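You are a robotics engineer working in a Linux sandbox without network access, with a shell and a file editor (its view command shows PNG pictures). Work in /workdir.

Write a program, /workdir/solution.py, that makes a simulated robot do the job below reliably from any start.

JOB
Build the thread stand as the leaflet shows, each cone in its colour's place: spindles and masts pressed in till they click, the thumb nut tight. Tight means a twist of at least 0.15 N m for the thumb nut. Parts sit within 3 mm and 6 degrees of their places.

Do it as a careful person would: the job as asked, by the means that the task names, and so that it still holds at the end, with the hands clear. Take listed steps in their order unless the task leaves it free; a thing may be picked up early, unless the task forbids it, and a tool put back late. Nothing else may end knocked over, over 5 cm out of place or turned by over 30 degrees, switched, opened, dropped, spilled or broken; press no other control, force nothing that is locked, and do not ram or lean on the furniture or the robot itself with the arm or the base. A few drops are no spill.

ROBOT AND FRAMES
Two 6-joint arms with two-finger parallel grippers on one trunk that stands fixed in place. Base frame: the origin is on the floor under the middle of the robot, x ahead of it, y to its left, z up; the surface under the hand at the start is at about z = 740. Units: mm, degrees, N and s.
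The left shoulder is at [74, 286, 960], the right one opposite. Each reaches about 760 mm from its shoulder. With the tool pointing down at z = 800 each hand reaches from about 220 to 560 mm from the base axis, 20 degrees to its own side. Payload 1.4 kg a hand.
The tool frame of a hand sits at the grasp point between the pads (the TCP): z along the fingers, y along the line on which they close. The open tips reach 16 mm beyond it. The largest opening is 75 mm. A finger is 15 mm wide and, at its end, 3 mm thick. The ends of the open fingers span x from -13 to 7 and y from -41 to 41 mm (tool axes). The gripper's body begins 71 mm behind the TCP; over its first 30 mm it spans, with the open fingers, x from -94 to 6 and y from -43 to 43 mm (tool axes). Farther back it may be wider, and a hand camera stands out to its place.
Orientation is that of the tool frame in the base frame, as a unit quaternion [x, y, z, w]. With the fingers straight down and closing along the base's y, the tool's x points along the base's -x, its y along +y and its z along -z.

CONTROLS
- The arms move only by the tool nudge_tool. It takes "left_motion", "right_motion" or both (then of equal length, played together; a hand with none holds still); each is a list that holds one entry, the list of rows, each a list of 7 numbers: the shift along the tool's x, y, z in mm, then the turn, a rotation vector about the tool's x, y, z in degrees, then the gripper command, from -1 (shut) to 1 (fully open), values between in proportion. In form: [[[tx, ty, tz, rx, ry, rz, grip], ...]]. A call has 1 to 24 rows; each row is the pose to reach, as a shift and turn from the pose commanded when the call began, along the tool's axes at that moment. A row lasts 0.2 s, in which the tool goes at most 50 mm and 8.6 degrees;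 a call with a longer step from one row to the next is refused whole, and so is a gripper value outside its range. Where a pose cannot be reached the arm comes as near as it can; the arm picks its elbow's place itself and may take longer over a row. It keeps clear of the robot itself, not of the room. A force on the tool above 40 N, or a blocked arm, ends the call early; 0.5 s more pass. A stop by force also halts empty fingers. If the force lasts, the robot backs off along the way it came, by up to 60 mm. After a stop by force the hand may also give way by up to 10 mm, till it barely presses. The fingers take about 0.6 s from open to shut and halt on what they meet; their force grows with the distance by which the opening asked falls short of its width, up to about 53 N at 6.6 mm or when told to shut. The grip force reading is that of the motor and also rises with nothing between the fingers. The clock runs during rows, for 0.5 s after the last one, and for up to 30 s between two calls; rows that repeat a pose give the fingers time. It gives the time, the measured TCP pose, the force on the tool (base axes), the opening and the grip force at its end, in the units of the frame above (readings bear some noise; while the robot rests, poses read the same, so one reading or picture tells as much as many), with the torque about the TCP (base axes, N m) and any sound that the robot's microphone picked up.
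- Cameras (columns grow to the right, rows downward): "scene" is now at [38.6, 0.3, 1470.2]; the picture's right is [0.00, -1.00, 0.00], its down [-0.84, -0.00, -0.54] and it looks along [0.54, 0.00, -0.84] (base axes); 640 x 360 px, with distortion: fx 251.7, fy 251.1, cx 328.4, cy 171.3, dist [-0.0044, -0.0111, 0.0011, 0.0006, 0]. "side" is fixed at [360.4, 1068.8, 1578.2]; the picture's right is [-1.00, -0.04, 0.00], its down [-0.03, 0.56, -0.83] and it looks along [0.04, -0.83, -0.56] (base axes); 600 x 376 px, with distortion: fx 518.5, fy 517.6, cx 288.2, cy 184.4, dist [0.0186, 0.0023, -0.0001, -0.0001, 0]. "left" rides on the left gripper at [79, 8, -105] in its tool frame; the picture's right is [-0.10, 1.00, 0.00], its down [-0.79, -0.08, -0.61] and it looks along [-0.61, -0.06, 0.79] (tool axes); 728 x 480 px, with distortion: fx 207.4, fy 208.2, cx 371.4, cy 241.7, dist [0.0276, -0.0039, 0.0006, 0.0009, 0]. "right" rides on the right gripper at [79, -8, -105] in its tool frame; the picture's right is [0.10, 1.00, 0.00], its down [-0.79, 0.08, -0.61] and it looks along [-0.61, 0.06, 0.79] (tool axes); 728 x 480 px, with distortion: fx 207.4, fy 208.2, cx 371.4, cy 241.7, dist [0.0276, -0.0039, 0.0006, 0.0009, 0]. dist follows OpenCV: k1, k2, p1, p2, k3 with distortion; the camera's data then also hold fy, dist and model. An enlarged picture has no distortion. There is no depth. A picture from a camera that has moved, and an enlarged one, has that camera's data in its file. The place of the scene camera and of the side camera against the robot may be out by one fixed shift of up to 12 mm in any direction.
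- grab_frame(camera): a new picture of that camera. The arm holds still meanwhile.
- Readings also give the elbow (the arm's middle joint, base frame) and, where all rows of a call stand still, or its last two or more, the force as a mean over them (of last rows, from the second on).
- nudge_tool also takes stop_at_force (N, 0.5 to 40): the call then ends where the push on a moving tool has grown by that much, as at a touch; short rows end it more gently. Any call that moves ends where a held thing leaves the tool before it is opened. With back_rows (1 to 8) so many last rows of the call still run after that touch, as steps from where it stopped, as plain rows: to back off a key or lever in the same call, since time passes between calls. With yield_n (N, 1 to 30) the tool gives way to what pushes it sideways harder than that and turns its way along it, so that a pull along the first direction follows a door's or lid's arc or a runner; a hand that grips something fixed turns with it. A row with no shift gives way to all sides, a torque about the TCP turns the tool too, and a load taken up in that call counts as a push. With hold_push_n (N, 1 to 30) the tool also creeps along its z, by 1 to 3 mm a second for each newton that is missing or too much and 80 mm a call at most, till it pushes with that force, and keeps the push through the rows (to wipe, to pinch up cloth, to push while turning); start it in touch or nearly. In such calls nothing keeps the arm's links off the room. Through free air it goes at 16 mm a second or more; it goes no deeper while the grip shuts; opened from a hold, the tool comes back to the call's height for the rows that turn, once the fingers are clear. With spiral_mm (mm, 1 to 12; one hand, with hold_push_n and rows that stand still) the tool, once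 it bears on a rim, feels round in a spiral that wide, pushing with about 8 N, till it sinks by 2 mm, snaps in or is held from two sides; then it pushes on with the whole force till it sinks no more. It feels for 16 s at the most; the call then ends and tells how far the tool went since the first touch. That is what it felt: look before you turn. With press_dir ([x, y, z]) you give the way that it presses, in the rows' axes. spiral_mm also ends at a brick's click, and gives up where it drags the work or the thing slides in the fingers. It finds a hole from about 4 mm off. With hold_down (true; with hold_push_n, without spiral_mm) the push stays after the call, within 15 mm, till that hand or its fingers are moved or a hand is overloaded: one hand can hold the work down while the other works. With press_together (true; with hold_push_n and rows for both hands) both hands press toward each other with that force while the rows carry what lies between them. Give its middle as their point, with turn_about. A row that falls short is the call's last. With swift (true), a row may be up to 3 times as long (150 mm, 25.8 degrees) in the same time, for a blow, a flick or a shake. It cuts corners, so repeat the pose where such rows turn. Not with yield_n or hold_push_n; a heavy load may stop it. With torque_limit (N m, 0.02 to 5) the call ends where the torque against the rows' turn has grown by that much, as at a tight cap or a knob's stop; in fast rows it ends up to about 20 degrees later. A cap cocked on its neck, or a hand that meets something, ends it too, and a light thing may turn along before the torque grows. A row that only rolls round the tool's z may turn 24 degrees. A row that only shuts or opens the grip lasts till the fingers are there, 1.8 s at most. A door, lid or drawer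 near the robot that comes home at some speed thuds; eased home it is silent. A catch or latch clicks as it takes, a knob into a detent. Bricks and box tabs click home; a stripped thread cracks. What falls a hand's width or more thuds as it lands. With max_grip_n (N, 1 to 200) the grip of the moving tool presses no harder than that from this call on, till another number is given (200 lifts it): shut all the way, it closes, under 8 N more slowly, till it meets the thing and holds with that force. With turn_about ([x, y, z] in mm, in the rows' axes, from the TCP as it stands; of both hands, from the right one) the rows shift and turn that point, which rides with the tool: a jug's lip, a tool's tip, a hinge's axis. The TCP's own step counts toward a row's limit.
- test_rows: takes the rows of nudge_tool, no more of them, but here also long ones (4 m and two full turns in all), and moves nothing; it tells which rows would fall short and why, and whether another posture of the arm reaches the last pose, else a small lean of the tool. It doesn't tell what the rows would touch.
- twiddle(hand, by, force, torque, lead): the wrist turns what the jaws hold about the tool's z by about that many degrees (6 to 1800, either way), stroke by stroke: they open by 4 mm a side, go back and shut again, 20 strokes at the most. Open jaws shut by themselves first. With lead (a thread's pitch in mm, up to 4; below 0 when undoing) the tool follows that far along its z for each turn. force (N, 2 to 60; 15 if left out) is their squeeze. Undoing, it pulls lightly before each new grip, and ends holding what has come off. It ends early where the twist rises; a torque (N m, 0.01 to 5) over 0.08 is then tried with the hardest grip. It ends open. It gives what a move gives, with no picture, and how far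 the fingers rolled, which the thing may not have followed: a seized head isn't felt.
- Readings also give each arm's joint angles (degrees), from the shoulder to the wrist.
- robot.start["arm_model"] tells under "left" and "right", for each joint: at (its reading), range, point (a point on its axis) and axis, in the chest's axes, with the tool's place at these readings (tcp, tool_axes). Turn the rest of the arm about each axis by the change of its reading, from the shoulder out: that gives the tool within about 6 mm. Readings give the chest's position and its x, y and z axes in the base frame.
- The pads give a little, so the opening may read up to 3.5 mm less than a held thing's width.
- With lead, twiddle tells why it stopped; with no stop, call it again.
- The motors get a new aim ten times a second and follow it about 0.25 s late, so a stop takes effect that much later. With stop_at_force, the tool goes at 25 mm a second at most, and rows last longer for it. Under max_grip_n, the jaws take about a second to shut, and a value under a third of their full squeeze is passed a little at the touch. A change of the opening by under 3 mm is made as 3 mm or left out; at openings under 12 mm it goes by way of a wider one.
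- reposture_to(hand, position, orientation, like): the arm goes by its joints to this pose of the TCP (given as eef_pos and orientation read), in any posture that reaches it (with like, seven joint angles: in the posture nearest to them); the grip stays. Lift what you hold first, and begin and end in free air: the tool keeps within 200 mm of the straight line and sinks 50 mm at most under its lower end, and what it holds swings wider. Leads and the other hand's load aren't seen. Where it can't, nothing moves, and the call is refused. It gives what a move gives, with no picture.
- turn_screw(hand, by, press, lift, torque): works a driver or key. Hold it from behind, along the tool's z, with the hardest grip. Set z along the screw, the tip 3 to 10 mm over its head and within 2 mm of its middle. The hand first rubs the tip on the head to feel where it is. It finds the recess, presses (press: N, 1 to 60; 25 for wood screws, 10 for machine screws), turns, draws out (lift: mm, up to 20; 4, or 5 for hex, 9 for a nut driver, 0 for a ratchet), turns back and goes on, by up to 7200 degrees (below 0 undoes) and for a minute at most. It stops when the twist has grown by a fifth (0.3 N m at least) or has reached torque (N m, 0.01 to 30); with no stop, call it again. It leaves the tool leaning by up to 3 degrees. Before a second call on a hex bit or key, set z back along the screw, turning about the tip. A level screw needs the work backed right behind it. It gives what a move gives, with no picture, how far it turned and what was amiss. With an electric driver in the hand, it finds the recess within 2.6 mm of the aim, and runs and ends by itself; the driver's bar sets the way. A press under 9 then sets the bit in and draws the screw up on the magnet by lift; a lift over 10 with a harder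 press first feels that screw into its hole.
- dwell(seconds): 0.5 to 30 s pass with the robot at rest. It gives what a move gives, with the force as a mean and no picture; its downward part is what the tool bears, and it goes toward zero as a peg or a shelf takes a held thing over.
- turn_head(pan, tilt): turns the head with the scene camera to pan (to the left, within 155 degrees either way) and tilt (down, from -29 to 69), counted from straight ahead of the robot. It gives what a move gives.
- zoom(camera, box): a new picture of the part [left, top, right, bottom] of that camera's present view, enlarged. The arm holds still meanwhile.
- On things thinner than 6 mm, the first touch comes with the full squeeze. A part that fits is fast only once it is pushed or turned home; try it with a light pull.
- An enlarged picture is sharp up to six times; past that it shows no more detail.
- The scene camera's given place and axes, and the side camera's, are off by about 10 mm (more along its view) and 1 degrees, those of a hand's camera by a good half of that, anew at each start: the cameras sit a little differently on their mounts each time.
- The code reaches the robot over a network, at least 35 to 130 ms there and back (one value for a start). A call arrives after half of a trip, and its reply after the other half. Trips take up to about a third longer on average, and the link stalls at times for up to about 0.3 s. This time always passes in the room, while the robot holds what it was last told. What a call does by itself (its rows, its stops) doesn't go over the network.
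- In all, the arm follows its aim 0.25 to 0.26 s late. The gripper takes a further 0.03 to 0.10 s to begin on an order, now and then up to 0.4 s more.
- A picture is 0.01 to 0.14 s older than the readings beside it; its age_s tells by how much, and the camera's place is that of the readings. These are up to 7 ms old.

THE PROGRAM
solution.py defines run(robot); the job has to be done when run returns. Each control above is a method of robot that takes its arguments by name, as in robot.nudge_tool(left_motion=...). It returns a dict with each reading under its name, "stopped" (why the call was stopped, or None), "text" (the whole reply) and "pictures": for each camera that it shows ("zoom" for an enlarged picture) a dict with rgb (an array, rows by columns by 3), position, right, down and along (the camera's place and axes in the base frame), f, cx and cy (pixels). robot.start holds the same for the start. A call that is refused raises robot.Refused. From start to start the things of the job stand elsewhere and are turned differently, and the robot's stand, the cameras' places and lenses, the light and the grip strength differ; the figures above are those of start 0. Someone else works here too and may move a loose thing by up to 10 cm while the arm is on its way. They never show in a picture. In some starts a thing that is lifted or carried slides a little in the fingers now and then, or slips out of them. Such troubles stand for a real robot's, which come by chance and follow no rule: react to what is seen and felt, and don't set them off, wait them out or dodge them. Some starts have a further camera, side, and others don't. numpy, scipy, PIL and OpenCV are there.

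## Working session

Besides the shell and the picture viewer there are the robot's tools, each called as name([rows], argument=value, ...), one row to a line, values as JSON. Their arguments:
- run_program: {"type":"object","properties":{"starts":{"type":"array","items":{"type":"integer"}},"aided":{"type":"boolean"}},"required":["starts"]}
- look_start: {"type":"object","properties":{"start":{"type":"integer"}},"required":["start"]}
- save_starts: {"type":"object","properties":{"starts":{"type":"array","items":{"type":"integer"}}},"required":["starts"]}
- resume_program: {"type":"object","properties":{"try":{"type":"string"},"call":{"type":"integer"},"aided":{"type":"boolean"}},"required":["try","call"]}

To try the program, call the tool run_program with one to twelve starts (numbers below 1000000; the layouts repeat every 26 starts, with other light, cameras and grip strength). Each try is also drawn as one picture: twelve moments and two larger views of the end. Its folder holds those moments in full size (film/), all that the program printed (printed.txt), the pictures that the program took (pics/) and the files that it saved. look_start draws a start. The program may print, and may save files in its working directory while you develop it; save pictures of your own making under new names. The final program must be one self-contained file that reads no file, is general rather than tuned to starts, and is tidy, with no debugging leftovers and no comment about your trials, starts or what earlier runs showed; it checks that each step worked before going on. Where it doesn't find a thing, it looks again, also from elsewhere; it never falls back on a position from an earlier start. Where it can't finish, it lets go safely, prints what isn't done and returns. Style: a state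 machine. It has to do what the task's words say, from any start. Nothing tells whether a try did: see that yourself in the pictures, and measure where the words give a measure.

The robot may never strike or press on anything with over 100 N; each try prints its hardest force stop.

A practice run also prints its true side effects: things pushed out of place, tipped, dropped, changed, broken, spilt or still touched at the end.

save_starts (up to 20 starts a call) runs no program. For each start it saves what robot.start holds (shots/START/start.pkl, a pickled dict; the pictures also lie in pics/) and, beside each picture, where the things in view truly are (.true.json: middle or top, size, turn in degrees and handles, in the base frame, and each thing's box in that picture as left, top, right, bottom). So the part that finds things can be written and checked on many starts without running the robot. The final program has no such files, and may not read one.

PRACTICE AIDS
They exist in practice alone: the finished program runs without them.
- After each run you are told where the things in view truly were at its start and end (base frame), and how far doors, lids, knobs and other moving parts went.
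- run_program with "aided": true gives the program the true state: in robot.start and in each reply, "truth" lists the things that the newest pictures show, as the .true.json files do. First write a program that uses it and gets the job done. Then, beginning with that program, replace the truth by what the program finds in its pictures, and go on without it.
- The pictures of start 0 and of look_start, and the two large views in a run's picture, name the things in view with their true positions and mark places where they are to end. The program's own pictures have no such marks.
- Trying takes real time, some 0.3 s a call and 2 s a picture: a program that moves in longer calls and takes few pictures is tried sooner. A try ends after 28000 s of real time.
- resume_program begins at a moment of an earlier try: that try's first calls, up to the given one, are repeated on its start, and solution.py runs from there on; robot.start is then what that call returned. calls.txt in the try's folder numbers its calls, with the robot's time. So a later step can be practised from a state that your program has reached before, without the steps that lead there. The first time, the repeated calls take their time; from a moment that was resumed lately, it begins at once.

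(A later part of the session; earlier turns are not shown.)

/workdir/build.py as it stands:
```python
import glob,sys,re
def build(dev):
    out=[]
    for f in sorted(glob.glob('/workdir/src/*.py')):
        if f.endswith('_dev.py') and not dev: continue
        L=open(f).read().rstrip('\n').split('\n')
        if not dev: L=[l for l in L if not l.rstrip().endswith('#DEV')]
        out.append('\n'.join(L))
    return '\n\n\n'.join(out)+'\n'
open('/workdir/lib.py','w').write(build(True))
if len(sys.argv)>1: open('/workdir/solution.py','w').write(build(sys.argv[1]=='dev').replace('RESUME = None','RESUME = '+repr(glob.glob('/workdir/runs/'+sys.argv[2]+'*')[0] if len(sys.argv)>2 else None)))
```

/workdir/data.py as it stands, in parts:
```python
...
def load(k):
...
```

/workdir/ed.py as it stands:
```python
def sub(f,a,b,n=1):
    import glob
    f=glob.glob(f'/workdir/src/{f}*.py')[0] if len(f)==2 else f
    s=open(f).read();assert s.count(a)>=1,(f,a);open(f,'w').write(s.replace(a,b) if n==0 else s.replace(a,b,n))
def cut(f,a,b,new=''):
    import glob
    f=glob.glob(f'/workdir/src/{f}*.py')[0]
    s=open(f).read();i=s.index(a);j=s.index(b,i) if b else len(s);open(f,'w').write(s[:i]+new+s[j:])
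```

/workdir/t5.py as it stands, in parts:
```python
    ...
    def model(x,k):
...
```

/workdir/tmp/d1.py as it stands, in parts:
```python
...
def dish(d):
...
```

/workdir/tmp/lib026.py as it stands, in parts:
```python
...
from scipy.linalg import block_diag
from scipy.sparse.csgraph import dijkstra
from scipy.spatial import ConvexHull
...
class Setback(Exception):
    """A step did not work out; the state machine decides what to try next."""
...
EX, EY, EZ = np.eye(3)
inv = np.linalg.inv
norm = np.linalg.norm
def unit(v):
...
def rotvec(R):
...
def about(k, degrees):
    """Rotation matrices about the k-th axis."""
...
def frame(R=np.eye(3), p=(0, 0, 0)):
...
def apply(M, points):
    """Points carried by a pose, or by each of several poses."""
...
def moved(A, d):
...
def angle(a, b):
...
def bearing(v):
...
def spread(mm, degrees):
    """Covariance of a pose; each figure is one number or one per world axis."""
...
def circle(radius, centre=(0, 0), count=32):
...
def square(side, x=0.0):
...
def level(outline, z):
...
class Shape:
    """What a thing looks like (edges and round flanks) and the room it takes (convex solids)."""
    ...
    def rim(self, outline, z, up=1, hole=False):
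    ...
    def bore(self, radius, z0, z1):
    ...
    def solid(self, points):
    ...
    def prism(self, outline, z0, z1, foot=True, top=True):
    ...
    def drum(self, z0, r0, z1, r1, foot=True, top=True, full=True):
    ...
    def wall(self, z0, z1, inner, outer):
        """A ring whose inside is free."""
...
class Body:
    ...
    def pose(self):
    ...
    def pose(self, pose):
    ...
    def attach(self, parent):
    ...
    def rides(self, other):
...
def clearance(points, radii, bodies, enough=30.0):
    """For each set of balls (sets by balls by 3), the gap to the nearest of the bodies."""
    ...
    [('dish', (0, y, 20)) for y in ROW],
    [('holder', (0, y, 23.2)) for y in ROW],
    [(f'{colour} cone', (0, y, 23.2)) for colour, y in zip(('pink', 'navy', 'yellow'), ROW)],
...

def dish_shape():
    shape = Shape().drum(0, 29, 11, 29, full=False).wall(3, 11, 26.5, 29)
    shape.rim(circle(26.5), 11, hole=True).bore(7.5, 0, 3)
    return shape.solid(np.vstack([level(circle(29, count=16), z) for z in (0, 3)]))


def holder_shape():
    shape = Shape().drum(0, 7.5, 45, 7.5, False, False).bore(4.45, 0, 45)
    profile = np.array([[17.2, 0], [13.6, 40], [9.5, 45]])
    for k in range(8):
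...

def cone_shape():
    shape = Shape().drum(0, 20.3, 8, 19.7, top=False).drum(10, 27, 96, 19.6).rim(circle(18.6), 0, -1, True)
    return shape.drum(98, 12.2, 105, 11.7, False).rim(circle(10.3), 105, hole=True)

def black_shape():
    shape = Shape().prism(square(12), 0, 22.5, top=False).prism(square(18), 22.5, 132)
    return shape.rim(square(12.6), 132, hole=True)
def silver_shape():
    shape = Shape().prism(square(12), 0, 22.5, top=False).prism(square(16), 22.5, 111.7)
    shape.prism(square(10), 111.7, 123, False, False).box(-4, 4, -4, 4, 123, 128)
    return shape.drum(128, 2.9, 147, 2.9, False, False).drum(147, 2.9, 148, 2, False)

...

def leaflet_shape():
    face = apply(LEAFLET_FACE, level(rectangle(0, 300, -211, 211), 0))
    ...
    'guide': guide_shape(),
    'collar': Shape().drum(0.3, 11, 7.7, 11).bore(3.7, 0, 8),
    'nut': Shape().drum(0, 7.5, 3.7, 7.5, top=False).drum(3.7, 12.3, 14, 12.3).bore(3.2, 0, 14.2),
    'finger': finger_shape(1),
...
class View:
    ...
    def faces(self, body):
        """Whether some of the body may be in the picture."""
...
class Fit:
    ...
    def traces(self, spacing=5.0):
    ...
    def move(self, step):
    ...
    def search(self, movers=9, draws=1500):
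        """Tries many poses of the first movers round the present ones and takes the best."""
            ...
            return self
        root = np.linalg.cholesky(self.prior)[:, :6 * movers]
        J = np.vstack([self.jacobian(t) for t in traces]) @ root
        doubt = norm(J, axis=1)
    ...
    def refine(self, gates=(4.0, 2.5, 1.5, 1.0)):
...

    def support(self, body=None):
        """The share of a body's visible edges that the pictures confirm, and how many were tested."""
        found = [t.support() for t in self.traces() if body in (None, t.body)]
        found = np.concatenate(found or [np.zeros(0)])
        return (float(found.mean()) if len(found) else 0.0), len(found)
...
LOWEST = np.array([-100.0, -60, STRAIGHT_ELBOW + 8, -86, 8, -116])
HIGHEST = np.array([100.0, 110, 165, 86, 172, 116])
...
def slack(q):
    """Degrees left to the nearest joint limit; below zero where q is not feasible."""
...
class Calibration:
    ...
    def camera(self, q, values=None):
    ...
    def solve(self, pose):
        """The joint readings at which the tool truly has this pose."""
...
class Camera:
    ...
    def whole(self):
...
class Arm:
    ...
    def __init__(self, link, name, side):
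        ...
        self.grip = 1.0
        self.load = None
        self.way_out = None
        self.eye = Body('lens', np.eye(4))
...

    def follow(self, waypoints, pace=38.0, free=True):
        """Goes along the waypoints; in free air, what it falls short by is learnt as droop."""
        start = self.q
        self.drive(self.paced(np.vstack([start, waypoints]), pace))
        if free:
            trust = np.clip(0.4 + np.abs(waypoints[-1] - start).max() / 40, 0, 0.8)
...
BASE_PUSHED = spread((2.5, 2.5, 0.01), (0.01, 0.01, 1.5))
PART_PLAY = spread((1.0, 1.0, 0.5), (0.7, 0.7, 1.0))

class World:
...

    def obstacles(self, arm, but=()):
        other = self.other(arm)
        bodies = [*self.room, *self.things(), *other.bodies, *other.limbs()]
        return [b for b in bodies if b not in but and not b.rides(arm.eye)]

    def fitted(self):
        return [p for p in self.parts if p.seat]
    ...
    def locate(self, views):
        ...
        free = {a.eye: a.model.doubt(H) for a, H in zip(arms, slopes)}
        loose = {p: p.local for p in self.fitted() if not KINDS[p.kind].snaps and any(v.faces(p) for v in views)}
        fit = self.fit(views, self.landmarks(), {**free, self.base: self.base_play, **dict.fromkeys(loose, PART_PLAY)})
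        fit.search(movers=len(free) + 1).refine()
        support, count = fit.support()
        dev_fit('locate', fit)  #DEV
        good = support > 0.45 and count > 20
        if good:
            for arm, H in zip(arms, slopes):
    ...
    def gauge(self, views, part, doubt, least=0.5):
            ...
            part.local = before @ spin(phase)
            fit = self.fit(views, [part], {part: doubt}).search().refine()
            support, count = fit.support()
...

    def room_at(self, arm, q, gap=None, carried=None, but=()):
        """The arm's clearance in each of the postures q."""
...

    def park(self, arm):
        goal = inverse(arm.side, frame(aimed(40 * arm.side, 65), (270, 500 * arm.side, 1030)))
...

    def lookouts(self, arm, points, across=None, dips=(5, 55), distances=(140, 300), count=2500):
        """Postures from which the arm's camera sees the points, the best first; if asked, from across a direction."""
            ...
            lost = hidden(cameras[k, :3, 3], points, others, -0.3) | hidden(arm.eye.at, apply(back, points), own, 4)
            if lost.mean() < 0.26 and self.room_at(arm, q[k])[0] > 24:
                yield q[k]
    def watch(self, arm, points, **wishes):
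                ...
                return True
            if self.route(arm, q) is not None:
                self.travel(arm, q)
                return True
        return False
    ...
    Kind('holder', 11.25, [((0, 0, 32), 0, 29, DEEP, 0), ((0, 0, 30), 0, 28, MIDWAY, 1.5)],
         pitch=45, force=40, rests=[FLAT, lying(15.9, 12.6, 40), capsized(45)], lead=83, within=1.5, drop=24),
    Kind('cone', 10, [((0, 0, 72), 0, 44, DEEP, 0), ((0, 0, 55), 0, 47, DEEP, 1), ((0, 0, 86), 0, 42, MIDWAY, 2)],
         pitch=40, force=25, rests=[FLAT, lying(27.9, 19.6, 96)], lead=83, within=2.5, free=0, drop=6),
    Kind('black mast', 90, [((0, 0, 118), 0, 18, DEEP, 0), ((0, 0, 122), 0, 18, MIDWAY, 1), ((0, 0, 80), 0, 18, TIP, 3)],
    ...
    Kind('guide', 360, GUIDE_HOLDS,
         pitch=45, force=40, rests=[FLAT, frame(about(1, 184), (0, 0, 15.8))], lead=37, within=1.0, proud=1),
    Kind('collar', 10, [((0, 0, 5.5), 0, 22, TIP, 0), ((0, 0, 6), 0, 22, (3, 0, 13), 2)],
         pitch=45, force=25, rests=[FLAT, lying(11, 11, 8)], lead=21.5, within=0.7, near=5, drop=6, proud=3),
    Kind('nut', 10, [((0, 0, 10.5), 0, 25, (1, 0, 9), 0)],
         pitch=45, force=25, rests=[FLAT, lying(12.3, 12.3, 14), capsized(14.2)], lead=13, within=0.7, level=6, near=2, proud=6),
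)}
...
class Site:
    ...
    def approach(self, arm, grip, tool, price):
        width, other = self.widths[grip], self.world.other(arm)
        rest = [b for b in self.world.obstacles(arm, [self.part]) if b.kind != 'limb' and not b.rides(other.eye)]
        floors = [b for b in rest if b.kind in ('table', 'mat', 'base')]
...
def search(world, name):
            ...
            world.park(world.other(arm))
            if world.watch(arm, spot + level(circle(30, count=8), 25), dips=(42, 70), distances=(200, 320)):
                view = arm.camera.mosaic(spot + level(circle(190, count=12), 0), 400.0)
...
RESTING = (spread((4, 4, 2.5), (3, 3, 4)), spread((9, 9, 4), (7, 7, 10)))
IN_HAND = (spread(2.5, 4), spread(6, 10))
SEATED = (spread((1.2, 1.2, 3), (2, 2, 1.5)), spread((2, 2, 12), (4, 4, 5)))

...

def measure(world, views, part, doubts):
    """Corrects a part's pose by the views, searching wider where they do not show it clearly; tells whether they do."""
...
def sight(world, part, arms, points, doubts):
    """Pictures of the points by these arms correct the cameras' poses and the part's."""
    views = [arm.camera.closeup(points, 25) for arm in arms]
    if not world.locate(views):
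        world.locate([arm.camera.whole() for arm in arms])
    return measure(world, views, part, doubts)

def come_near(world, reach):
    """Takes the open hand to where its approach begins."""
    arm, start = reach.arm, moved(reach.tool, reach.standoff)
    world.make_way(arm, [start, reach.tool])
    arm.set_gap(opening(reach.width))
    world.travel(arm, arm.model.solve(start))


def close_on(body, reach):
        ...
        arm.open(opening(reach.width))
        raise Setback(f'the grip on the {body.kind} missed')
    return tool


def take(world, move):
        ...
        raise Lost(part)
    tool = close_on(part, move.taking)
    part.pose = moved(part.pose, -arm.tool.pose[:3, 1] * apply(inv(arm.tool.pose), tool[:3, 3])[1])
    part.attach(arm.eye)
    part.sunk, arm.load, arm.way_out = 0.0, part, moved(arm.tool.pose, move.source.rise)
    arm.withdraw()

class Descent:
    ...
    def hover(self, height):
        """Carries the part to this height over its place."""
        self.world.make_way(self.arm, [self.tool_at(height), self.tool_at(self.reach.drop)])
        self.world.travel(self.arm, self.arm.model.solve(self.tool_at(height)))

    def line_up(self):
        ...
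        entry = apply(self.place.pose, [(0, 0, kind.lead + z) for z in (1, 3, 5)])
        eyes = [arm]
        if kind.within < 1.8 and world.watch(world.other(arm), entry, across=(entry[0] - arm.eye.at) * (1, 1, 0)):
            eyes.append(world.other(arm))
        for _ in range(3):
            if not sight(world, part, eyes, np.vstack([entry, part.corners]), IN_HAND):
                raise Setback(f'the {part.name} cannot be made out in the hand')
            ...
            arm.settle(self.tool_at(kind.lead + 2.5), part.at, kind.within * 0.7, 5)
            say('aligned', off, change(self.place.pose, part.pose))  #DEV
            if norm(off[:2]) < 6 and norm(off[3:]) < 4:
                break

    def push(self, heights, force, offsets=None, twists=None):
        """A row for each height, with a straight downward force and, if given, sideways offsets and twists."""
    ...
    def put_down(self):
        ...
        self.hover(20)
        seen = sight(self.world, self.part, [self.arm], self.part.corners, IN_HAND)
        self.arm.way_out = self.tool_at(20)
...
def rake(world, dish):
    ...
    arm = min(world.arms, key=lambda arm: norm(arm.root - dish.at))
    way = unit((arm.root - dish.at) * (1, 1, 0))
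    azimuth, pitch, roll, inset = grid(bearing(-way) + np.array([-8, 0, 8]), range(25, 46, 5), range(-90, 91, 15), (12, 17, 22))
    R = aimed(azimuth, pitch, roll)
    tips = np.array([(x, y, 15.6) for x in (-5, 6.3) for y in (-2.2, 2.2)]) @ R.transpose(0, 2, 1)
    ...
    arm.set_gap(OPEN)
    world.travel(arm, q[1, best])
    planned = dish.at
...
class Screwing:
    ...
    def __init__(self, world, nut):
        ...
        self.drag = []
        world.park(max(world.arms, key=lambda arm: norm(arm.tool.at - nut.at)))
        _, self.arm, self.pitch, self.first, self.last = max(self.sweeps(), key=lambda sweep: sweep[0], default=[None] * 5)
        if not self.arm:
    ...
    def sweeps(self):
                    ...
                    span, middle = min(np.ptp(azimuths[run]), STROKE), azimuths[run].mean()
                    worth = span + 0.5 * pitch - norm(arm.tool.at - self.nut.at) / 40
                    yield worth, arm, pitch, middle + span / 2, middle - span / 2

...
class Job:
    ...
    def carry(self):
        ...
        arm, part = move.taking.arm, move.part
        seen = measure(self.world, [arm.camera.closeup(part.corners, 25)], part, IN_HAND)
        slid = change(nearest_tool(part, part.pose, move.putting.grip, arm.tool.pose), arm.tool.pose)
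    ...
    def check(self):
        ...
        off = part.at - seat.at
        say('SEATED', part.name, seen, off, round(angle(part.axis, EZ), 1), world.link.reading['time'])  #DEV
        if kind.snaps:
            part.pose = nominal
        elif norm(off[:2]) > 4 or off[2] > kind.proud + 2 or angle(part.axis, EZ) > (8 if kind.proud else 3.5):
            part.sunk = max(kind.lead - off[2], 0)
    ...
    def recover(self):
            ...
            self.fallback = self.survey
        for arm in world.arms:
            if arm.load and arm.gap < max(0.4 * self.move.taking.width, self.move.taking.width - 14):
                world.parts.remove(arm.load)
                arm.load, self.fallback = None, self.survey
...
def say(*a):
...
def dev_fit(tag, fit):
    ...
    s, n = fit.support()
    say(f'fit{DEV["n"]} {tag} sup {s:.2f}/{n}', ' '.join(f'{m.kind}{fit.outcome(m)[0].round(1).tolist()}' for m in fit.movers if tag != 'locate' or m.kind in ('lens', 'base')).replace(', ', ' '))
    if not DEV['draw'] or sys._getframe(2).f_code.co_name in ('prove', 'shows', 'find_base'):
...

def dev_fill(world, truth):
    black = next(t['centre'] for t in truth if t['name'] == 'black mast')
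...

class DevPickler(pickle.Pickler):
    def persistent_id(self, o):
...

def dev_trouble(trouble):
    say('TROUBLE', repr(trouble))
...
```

```bash
cd /workdir; python3 - <<'E'
from ed import *
# shapes
sub('25',"(0, y, 23.2)","(0, y, 24)",0)
cut('25',"def dish_shape","def holder_shape",'''def dish_shape():
    shape = Shape().drum(0, 27.1, 1.9, 29.1, top=False, full=False).drum(1.9, 29.1, 11, 29.1, full=False)
    shape.wall(2, 11, 27, 29).rim(circle(27), 11, hole=True).bore(7.5, 0, 4)
    return shape.solid(np.vstack([level(circle(27, count=16), z) for z in (0, 4)]))


''')
sub('25',"drum(0, 7.5, 45, 7.5, False, False).bore(4.45, 0, 45)","drum(0, 7.9, 45, 7.9, False, False).bore(4.5, 0, 45)")
sub('25',"[13.6, 40], [9.5, 45]","[13.7, 41], [10.85, 45]")
sub('25',"drum(0, 20.3, 8, 19.7, top=False).drum(10, 27, 96, 19.6)","drum(0, 20.1, 8, 19.6, top=False).drum(8.7, 27.7, 96, 19.6)")
sub('25',"drum(98, 12.2, 105, 11.7, False)","drum(98, 12.4, 105, 11.9, False)")
sub('25',"prism(square(18), 22.5, 132)","prism(square(17.7), 22.3, 132)")
sub('25',"prism(square(16), 22.5, 111.7)","prism(square(15.7), 22.3, 111.8)")
sub('25',"drum(128, 2.9, 147, 2.9, False, False).drum(147, 2.9, 148, 2, False)","drum(128, 2.8, 146.7, 2.8, False, False).drum(146.7, 2.8, 148, 2, False)")
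sub('25',"'collar': Shape().drum(0.3, 11, 7.7, 11).bore(3.7, 0, 8),","'collar': Shape().drum(0.3, 10.9, 7.65, 10.9).bore(3.8, 0, 8),")
sub('25',"""'nut': Shape().drum(0, 7.5, 3.7, 7.5, top=False).drum(3.7, 12.3, 14, 12.3).bore(3.2, 0, 14.2),""","'nut': nut_shape(),")
sub('25',"def leaflet_shape",'''def nut_shape():
    shape = Shape().drum(0, 7.4, 2.9, 7.4, top=False).drum(2.9, 12.6, 14, 12.6, False, False, False)
    return shape.prism(circle(11.7), 2.9, 14).bore(3.2, 0, 14)


def leaflet_shape''')
sub('55',"lying(12.3, 12.3, 14), capsized(14.2)], lead=13, within=0.7, level=6, near=2, proud=6)","lying(12.3, 12.3, 14), capsized(14)], lead=12.5, within=0.7,\n         level=7.5, near=2.5, proud=8)")
sub('55',"lead=37, within=1.0, proud=1)","lead=37, within=1.0, near=2, proud=1)")
sub('55',"lead=21.5, within=0.7, near=5, drop=6, proud=3)","lead=20.5, within=0.7, near=4, drop=6, proud=2)")
sub('55',"lead=83, within=1.5","lead=82, within=1.5");sub('55',"lead=83, within=2.5","lead=82, within=2.5")
# staged fit
sub('30','''        root = np.linalg.cholesky(self.prior)[:, :6 * movers]
''','''        root = np.linalg.cholesky(self.cov)[:, :6 * movers]
''')
sub('30','''    def support(self, body=None):
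        """The share of a body's visible edges that the pictures confirm, and how many were tested."""
        found = [t.support() for t in self.traces() if body in (None, t.body)]
''','''    def solve(self, movers=9):
        """Takes the views in turn: each is searched within the doubt that the earlier ones have left."""
        pairs, views = self.pairs, list(dict.fromkeys(view for view, _ in self.pairs))
        for k, view in enumerate(views):
            self.pairs = [pair for pair in pairs if pair[0] is view]
            self.search(movers)
            self.pairs = [pair for pair in pairs if pair[0] in views[:k + 1]]
            self.refine()
        return self

    def support(self, subject=None):
        """The share of the visible edges (of one body, or in one view) that are confirmed, and their number."""
        found = [t.support() for t in self.traces() if subject in (None, t.body, t.view)]
''')
sub('50','''        loose = {p: p.local for p in self.fitted() if not KINDS[p.kind].snaps and any(v.faces(p) for v in views)}
        fit = self.fit(views, self.landmarks(), {**free, self.base: self.base_play, **dict.fromkeys(loose, PART_PLAY)})
        fit.search(movers=len(free) + 1).refine()
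        support, count = fit.support()
        dev_fit('locate', fit)  #DEV
        good = support > 0.45 and count > 20
''','''        loose = {p: p.local for p in self.fitted() if not KINDS[p.kind].snaps and any(v.faces(p) for v in views)}
        free.update({self.base: self.base_play, **{p: GUIDE_PLAY for p in loose if p.kind == 'guide'}})
        fit = self.fit(views, self.landmarks(), {**free, **{p: PART_PLAY for p in loose if p not in free}})
        fit.solve(movers=len(free))
        dev_fit('locate', fit)  #DEV
        good = all(support > 0.45 and count > 20 for support, count in map(fit.support, views))
''')
sub('50',"PART_PLAY = spread((1.0, 1.0, 0.5), (0.7, 0.7, 1.0))","PART_PLAY = spread((1.0, 1.0, 0.7), (0.7, 0.7, 1.0))\nGUIDE_PLAY = spread((0.4, 0.4, 1.0), 2.0)\nARM_GAP = 50.0")
sub('50',"fit = self.fit(views, [part], {part: doubt}).search().refine()","fit = self.fit(views, [part], {part: doubt}).solve()")
cut('50',"    def obstacles","    def fitted",'''    def obstacles(self, arm, but=()):
        return [b for b in (*self.room, *self.things()) if b not in but and not b.rides(arm.eye)]

''')
sub('55',"rest = [b for b in self.world.obstacles(arm, [self.part]) if b.kind != 'limb' and not b.rides(other.eye)]","rest = self.world.obstacles(arm, [self.part])")
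sub('55',"width, other = self.widths[grip], self.world.other(arm)","width = self.widths[grip]")
cut('50',"    def room_at","    def park",'''    def room_at(self, arm, q, gap=None, but=()):
        """The arm's clearance in each of the postures q; the other arm gets a wider berth."""
        carried = arm.load and apply(inv(arm.tool.pose) @ arm.load.pose, arm.load.shape.beads)
        balls, other = arm.balls(np.atleast_2d(q), arm.gap if gap is None else gap, carried), self.other(arm)
        apart = clearance(*balls, [*other.bodies, *other.limbs()], 30 + ARM_GAP) - ARM_GAP
        return np.minimum(clearance(*balls, self.obstacles(arm, but)), apart)

    def detour(self, arm, start, goal):
        """A random posture that may lead round an obstacle: higher up, and drawn back."""
        draw = self.dice.uniform
        if draw() < 0.5:
            tool = arm.model.tool(start)
            back = unit((arm.root - tool[:3, 3]) * (1, 1, 0)) * draw(0, 120) - tool[:3, 2] * draw(0, 60)
            via = arm.model.solve(moved(tool, (back + EZ * draw(0, 250)) * draw(0.2, 1)))
            if slack(via) > 2:
                return via
        aside = draw((-15, -50, -30, -30, -25, -25), (15, 5, 45, 30, 25, 25)) * draw(0.15, 1)
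        return np.clip(start + np.clip(draw(-0.5, 1.5), 0, 1) * (goal - start) + aside, LOWEST + 4, HIGHEST - 4)

    def route(self, arm, goal, margin=14.0):
        """Waypoints that lead to the goal posture clear of everything, or None: two trees grow till they meet."""
        ends = np.array([arm.q, goal])
        spare = np.minimum(self.room_at(arm, ends) - 1.5, margin)

        def free_share(a, b):
            path = np.linspace(a, b, int(np.abs(b - a).max() / 1.2) + 2)
            near = norm(path[:, None] - ends, axis=2)
            free = self.room_at(arm, path) > np.minimum((spare + 0.5 * near).min(1), margin)
            return 1.0 if free.all() else 0.7 * free.argmin() / len(path)

        def nearest(tree, q):
            return min(tree, key=lambda branch: norm((branch[-1] - q) * (1, 1, 1, 0.6, 0.5, 0.3)))

        def shortened(path):
            rest = path[max(k for k in range(1, len(path)) if k == 1 or free_share(path[0], path[k]) == 1):]
            return rest if len(rest) == 1 else np.vstack([rest[:1], shortened(rest)])

        if free_share(*ends) == 1:
            return ends[1:]
        trees = [[ends[:1]], [ends[1:]]]
        for side in (0, 1) * 200:
            via = self.detour(arm, ends[side], ends[1 - side])
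            branch = nearest(trees[side], via)
            step = (via - branch[-1]) * free_share(branch[-1], via)
            if norm(step) > 3:
                branch = np.vstack([branch, branch[-1] + step])
                trees[side].append(branch)
                meeting = nearest(trees[1 - side], branch[-1])
                if free_share(branch[-1], meeting[-1]) == 1:
                    return shortened(np.vstack([branch, meeting[::-1]])[::1 - 2 * side])
        return None

    def travel(self, arm, goal, waypoints=None):
        if waypoints is None and slack(goal) > -3:
            waypoints = self.route(arm, goal)
        if waypoints is None:
            raise Setback(f'no free way for the {arm.name} arm')
        arm.follow(waypoints, 26.0 if arm.load else 38.0, corners=True)
        if arm.adrift:
            arm.anchor()
            arm.follow([goal])

    def approach(self, arm, tool):
        """Takes a hand to this pose, with the other arm out of the way."""
        self.park(self.other(arm))
        self.travel(arm, arm.model.solve(tool))

''')
sub('45','''    def follow(self, waypoints, pace=38.0, free=True):
        """Goes along the waypoints; in free air, what it falls short by is learnt as droop."""
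        start = self.q
        self.drive(self.paced(np.vstack([start, waypoints]), pace))
''','''    def follow(self, waypoints, pace=38.0, free=True, corners=False):
        """Goes along the waypoints, slowly if they are corners; in free air, what it falls short by is learnt as droop."""
        start, path = self.q, np.vstack([self.q, waypoints])
        legs = [path[k:k + 2] for k in range(len(waypoints))] if corners else [path]
        self.drive(np.vstack([self.paced(leg, pace) for leg in legs]))
''')
sub('50','''            if self.route(arm, q) is not None:
                self.travel(arm, q)
''','''            waypoints = self.route(arm, q)
            if waypoints is not None:
                self.travel(arm, q, waypoints)
''')
sub('50',"distances=(140, 300), count=2500):","distances=(150, 360), may_hide=0.0, count=4000):")
sub('50',"if lost.mean() < 0.26 and","if lost.mean() <= may_hide and")
sub('58',"dips=(42, 70), distances=(200, 320)):","dips=(42, 70), distances=(200, 320), may_hide=0.25):")
sub('60','''    arm, start = reach.arm, moved(reach.tool, reach.standoff)
    world.make_way(arm, [start, reach.tool])
    arm.set_gap(opening(reach.width))
    world.travel(arm, arm.model.solve(start))
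''','''    reach.arm.set_gap(opening(reach.width))
    world.approach(reach.arm, moved(reach.tool, reach.standoff))
''')
sub('60','''        self.world.make_way(self.arm, [self.tool_at(height), self.tool_at(self.reach.drop)])
        self.world.travel(self.arm, self.arm.model.solve(self.tool_at(height)))
''','''        self.world.approach(self.arm, self.tool_at(height))
''')
sub('60',"    world.travel(arm, q[1, best])","    world.approach(arm, moved(tools[best], EZ * 30))")
sub('60',"    way = unit((arm.root - dish.at) * (1, 1, 0))\n","    way = unit((arm.root - dish.at) * (1, 1, 0))\n    world.park(world.other(arm))\n")
# clasp
sub('60',"IN_HAND = (spread(2.5, 4), spread(6, 10))\n","")
sub('60','''def measure(world''','''def clasp(arm):
    """Sets the load squarely between the fingers; returns the doubts that remain, as it may slide and pivot there."""
    part, tool = arm.load, arm.tool.pose
    ideal = nearest_tool(part, part.pose, arm.hold, tool)
    slid = inv(tool) @ ideal
    kept = frame(about(1, rotvec(slid[:3, :3])[1]), slid[:3, 3] * (1, 0, 1))
    part.pose = tool @ kept @ inv(ideal) @ part.pose
    R, rock = tool[:3, :3], 2.0 if KINDS[part.kind].round else 0.4
    G = np.block([[R, np.cross(R.T, part.at - tool[:3, 3]).T * np.pi / 180], [0 * R, R]])
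    spun = np.r_[0, 0, 0, part.axis] * 4 * (part.kind == 'holder')
    return [G @ spread((slide, 0.7, slide), (rock, pivot, rock)) @ G.T + np.outer(spun, spun)
            for slide, pivot in ((2, 3), (6, 10))]


def measure(world''')
sub('60','''        world.locate([arm.camera.whole() for arm in arms])
    return measure''','''        world.locate([arm.camera.whole() for arm in arms] + views)
    return measure''')
sub('60','''    views = [arm.camera.closeup(points, 25) for arm in arms]
    if not''','''    views = [arm.camera.closeup(points, 25) for arm in arms]
    dev_sight(world, part, arms, doubts)  #DEV
    if not''')
sub('60','''    tool = close_on(part, move.taking)
    part.pose = moved(part.pose, -arm.tool.pose[:3, 1] * apply(inv(arm.tool.pose), tool[:3, 3])[1])
    part.attach(arm.eye)
    part.sunk, arm.load, arm.way_out = 0.0, part, moved(arm.tool.pose, move.source.rise)
''','''    close_on(part, move.taking)
    part.attach(arm.eye)
    part.sunk, arm.load, arm.hold = 0.0, part, move.taking.grip
    arm.way_out = moved(arm.tool.pose, move.source.rise)
''')
sub('60',"""        raise Setback(f'the grip on the {body.kind} missed')
    return tool
""","""        raise Setback(f'the grip on the {body.kind} missed')
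""")
sub('45',"        self.load = None\n","        self.load = self.hold = None\n")
sub('60',"np.vstack([entry, part.corners]), IN_HAND)","np.vstack([entry, part.corners]), clasp(arm))")
sub('60',"[self.arm], self.part.corners, IN_HAND)","[self.arm], self.part.corners, clasp(self.arm))")
sub('70',"part, IN_HAND)","part, clasp(arm))")
sub('60','''        eyes = [arm]
        if kind.within < 1.8 and world.watch(world.other(arm), entry, across=(entry[0] - arm.eye.at) * (1, 1, 0)):
''','''        eyes, ahead = [arm], unit((entry[0] - arm.eye.at) * (1, 1, 0))
        flanks = part.at - 2 * EZ + np.outer((-11, 11), ahead)
        if kind.within < 1.8 and world.watch(world.other(arm), np.vstack([entry, flanks]), across=ahead):
''')
sub('60','''            if norm(off[:2]) < 6 and norm(off[3:]) < 4:
                break
''','''            if norm(off[:2]) < 6 and norm(off[3:]) < 4:
                break
        world.park(world.other(arm))
''')
sub('60',"say('aligned', off,","say('aligned', len(eyes), off,")
sub('70',"say('SEATED', part.name, seen, off, round(angle(part.axis, EZ), 1), world.link.reading['time'])","say('SEATED', part.name, seen, off, round(angle(part.axis, EZ), 1), 'yaw', round(bearing((inv(seat.pose) @ part.pose)[:3, 0]), 1), world.link.reading['time'], dev_truth(part))")
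sub('70',"elif norm(off[:2]) > 4 or","elif norm(off[:2]) > 4.5 or")
sub('65',"        world.park(max(world.arms, key=lambda arm: norm(arm.tool.at - nut.at)))\n","        for arm in world.arms:\n            world.park(arm)\n")
sub('65',"worth = span + 0.5 * pitch - norm(arm.tool.at - self.nut.at) / 40\n                    yield worth,","yield span + 0.5 * pitch,")
sub('95','''def dev_trouble''','''def dev_sight(world, part, arms, doubts):
    if DEV['draw']:
        os.makedirs('sights', exist_ok=True)
        DevPickler(open(f'sights/{DEV["calls"]}.pkl', 'wb')).dump((world, part, arms, doubts))


def dev_truth(part):
    T = [t for t in DEV['truth'] or [] if part.kind.split()[-1] in t['name'] and (part.kind != 'cone' or 'thread' in t['name']) and (part.kind[-4:] != 'mast' or part.kind == t['name'])]
    t = min(T, key=lambda t: norm(t['centre'] - part.middle), default=None)
    return t and f"T{t['centre']} y{t['yaw']} t{t['tilt']}"


def dev_trouble''')
cut('95',"def dev_fill","class DevPickler")
sub('95',"""if tag != 'locate' or m.kind in ('lens', 'base')).replace(', ', ' '))""","""if tag != 'locate' or m.kind in ('lens', 'base', 'guide')).replace(', ', ' '), *[f'{fit.support(v)[0]:.2f}' for v in fit.scenery and dict.fromkeys(v for v, _ in fit.pairs) if len(fit.scenery) > 1])""")
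sub('00',"from scipy.sparse.csgraph import dijkstra","from scipy.sparse.csgraph import dijkstra")
E
python3 build.py dev; grep -n "make_way\|IN_HAND\|carried" src/*.py
```

```text
src/10_math.py:49:    """Points carried by a pose, or by each of several poses."""
src/45_robot.py:160:    def balls(self, q, gap, carried=None):
src/45_robot.py:163:        if carried is not None:
src/45_robot.py:164:            hand = np.vstack([hand, np.c_[carried, np.zeros(len(carried))]])
src/50_world.py:116:        carried = arm.load and apply(inv(arm.tool.pose) @ arm.load.pose, arm.load.shape.beads)
src/50_world.py:117:        balls, other = arm.balls(np.atleast_2d(q), arm.gap if gap is None else gap, carried), self.other(arm)
```

```bash
cd /workdir; ls; wc -l src/*; ls runs | tail -20
```

```text
__pycache__
build.py
bundle.py
data.py
dims.py
ed.py
exp.py
geo.py
kin0.py
lib.py
mont.py
off.py
ov.py
pics
plot.py
refit.py
replay.py
runs
say.txt
shots
solution.py
src
start0
t1.py
t10.py
t11.py
t12.py
t13.py
t14.py
t15.py
t16.py
t17.py
t2.py
t3.py
t4.py
t5.py
t6.py
t7.py
t8.py
t9.py
tmp
tplan.py
truth.py
tsurvey.py
    17 src/00_head.py
   114 src/10_math.py
   191 src/20_shape.py
   156 src/25_parts.py
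   225 src/30_vision.py
   138 src/40_kinematics.py
   295 src/45_robot.py
   220 src/50_world.py
   259 src/55_plan.py
   292 src/57_survey.py
    81 src/58_search.py
   314 src/60_steps.py
   120 src/65_nut.py
   221 src/70_machine.py
   128 src/95_dev.py
  2771 total
021_start0
022_start0
023_start26
023_start27
024_start26
024_start27
025_start26
025_start27
025_start28
025_start29
025_start30
025_start31
025_start32
025_start33
025_start34
025_start35
025_start36
025_start37
026_start0
026_start28
```

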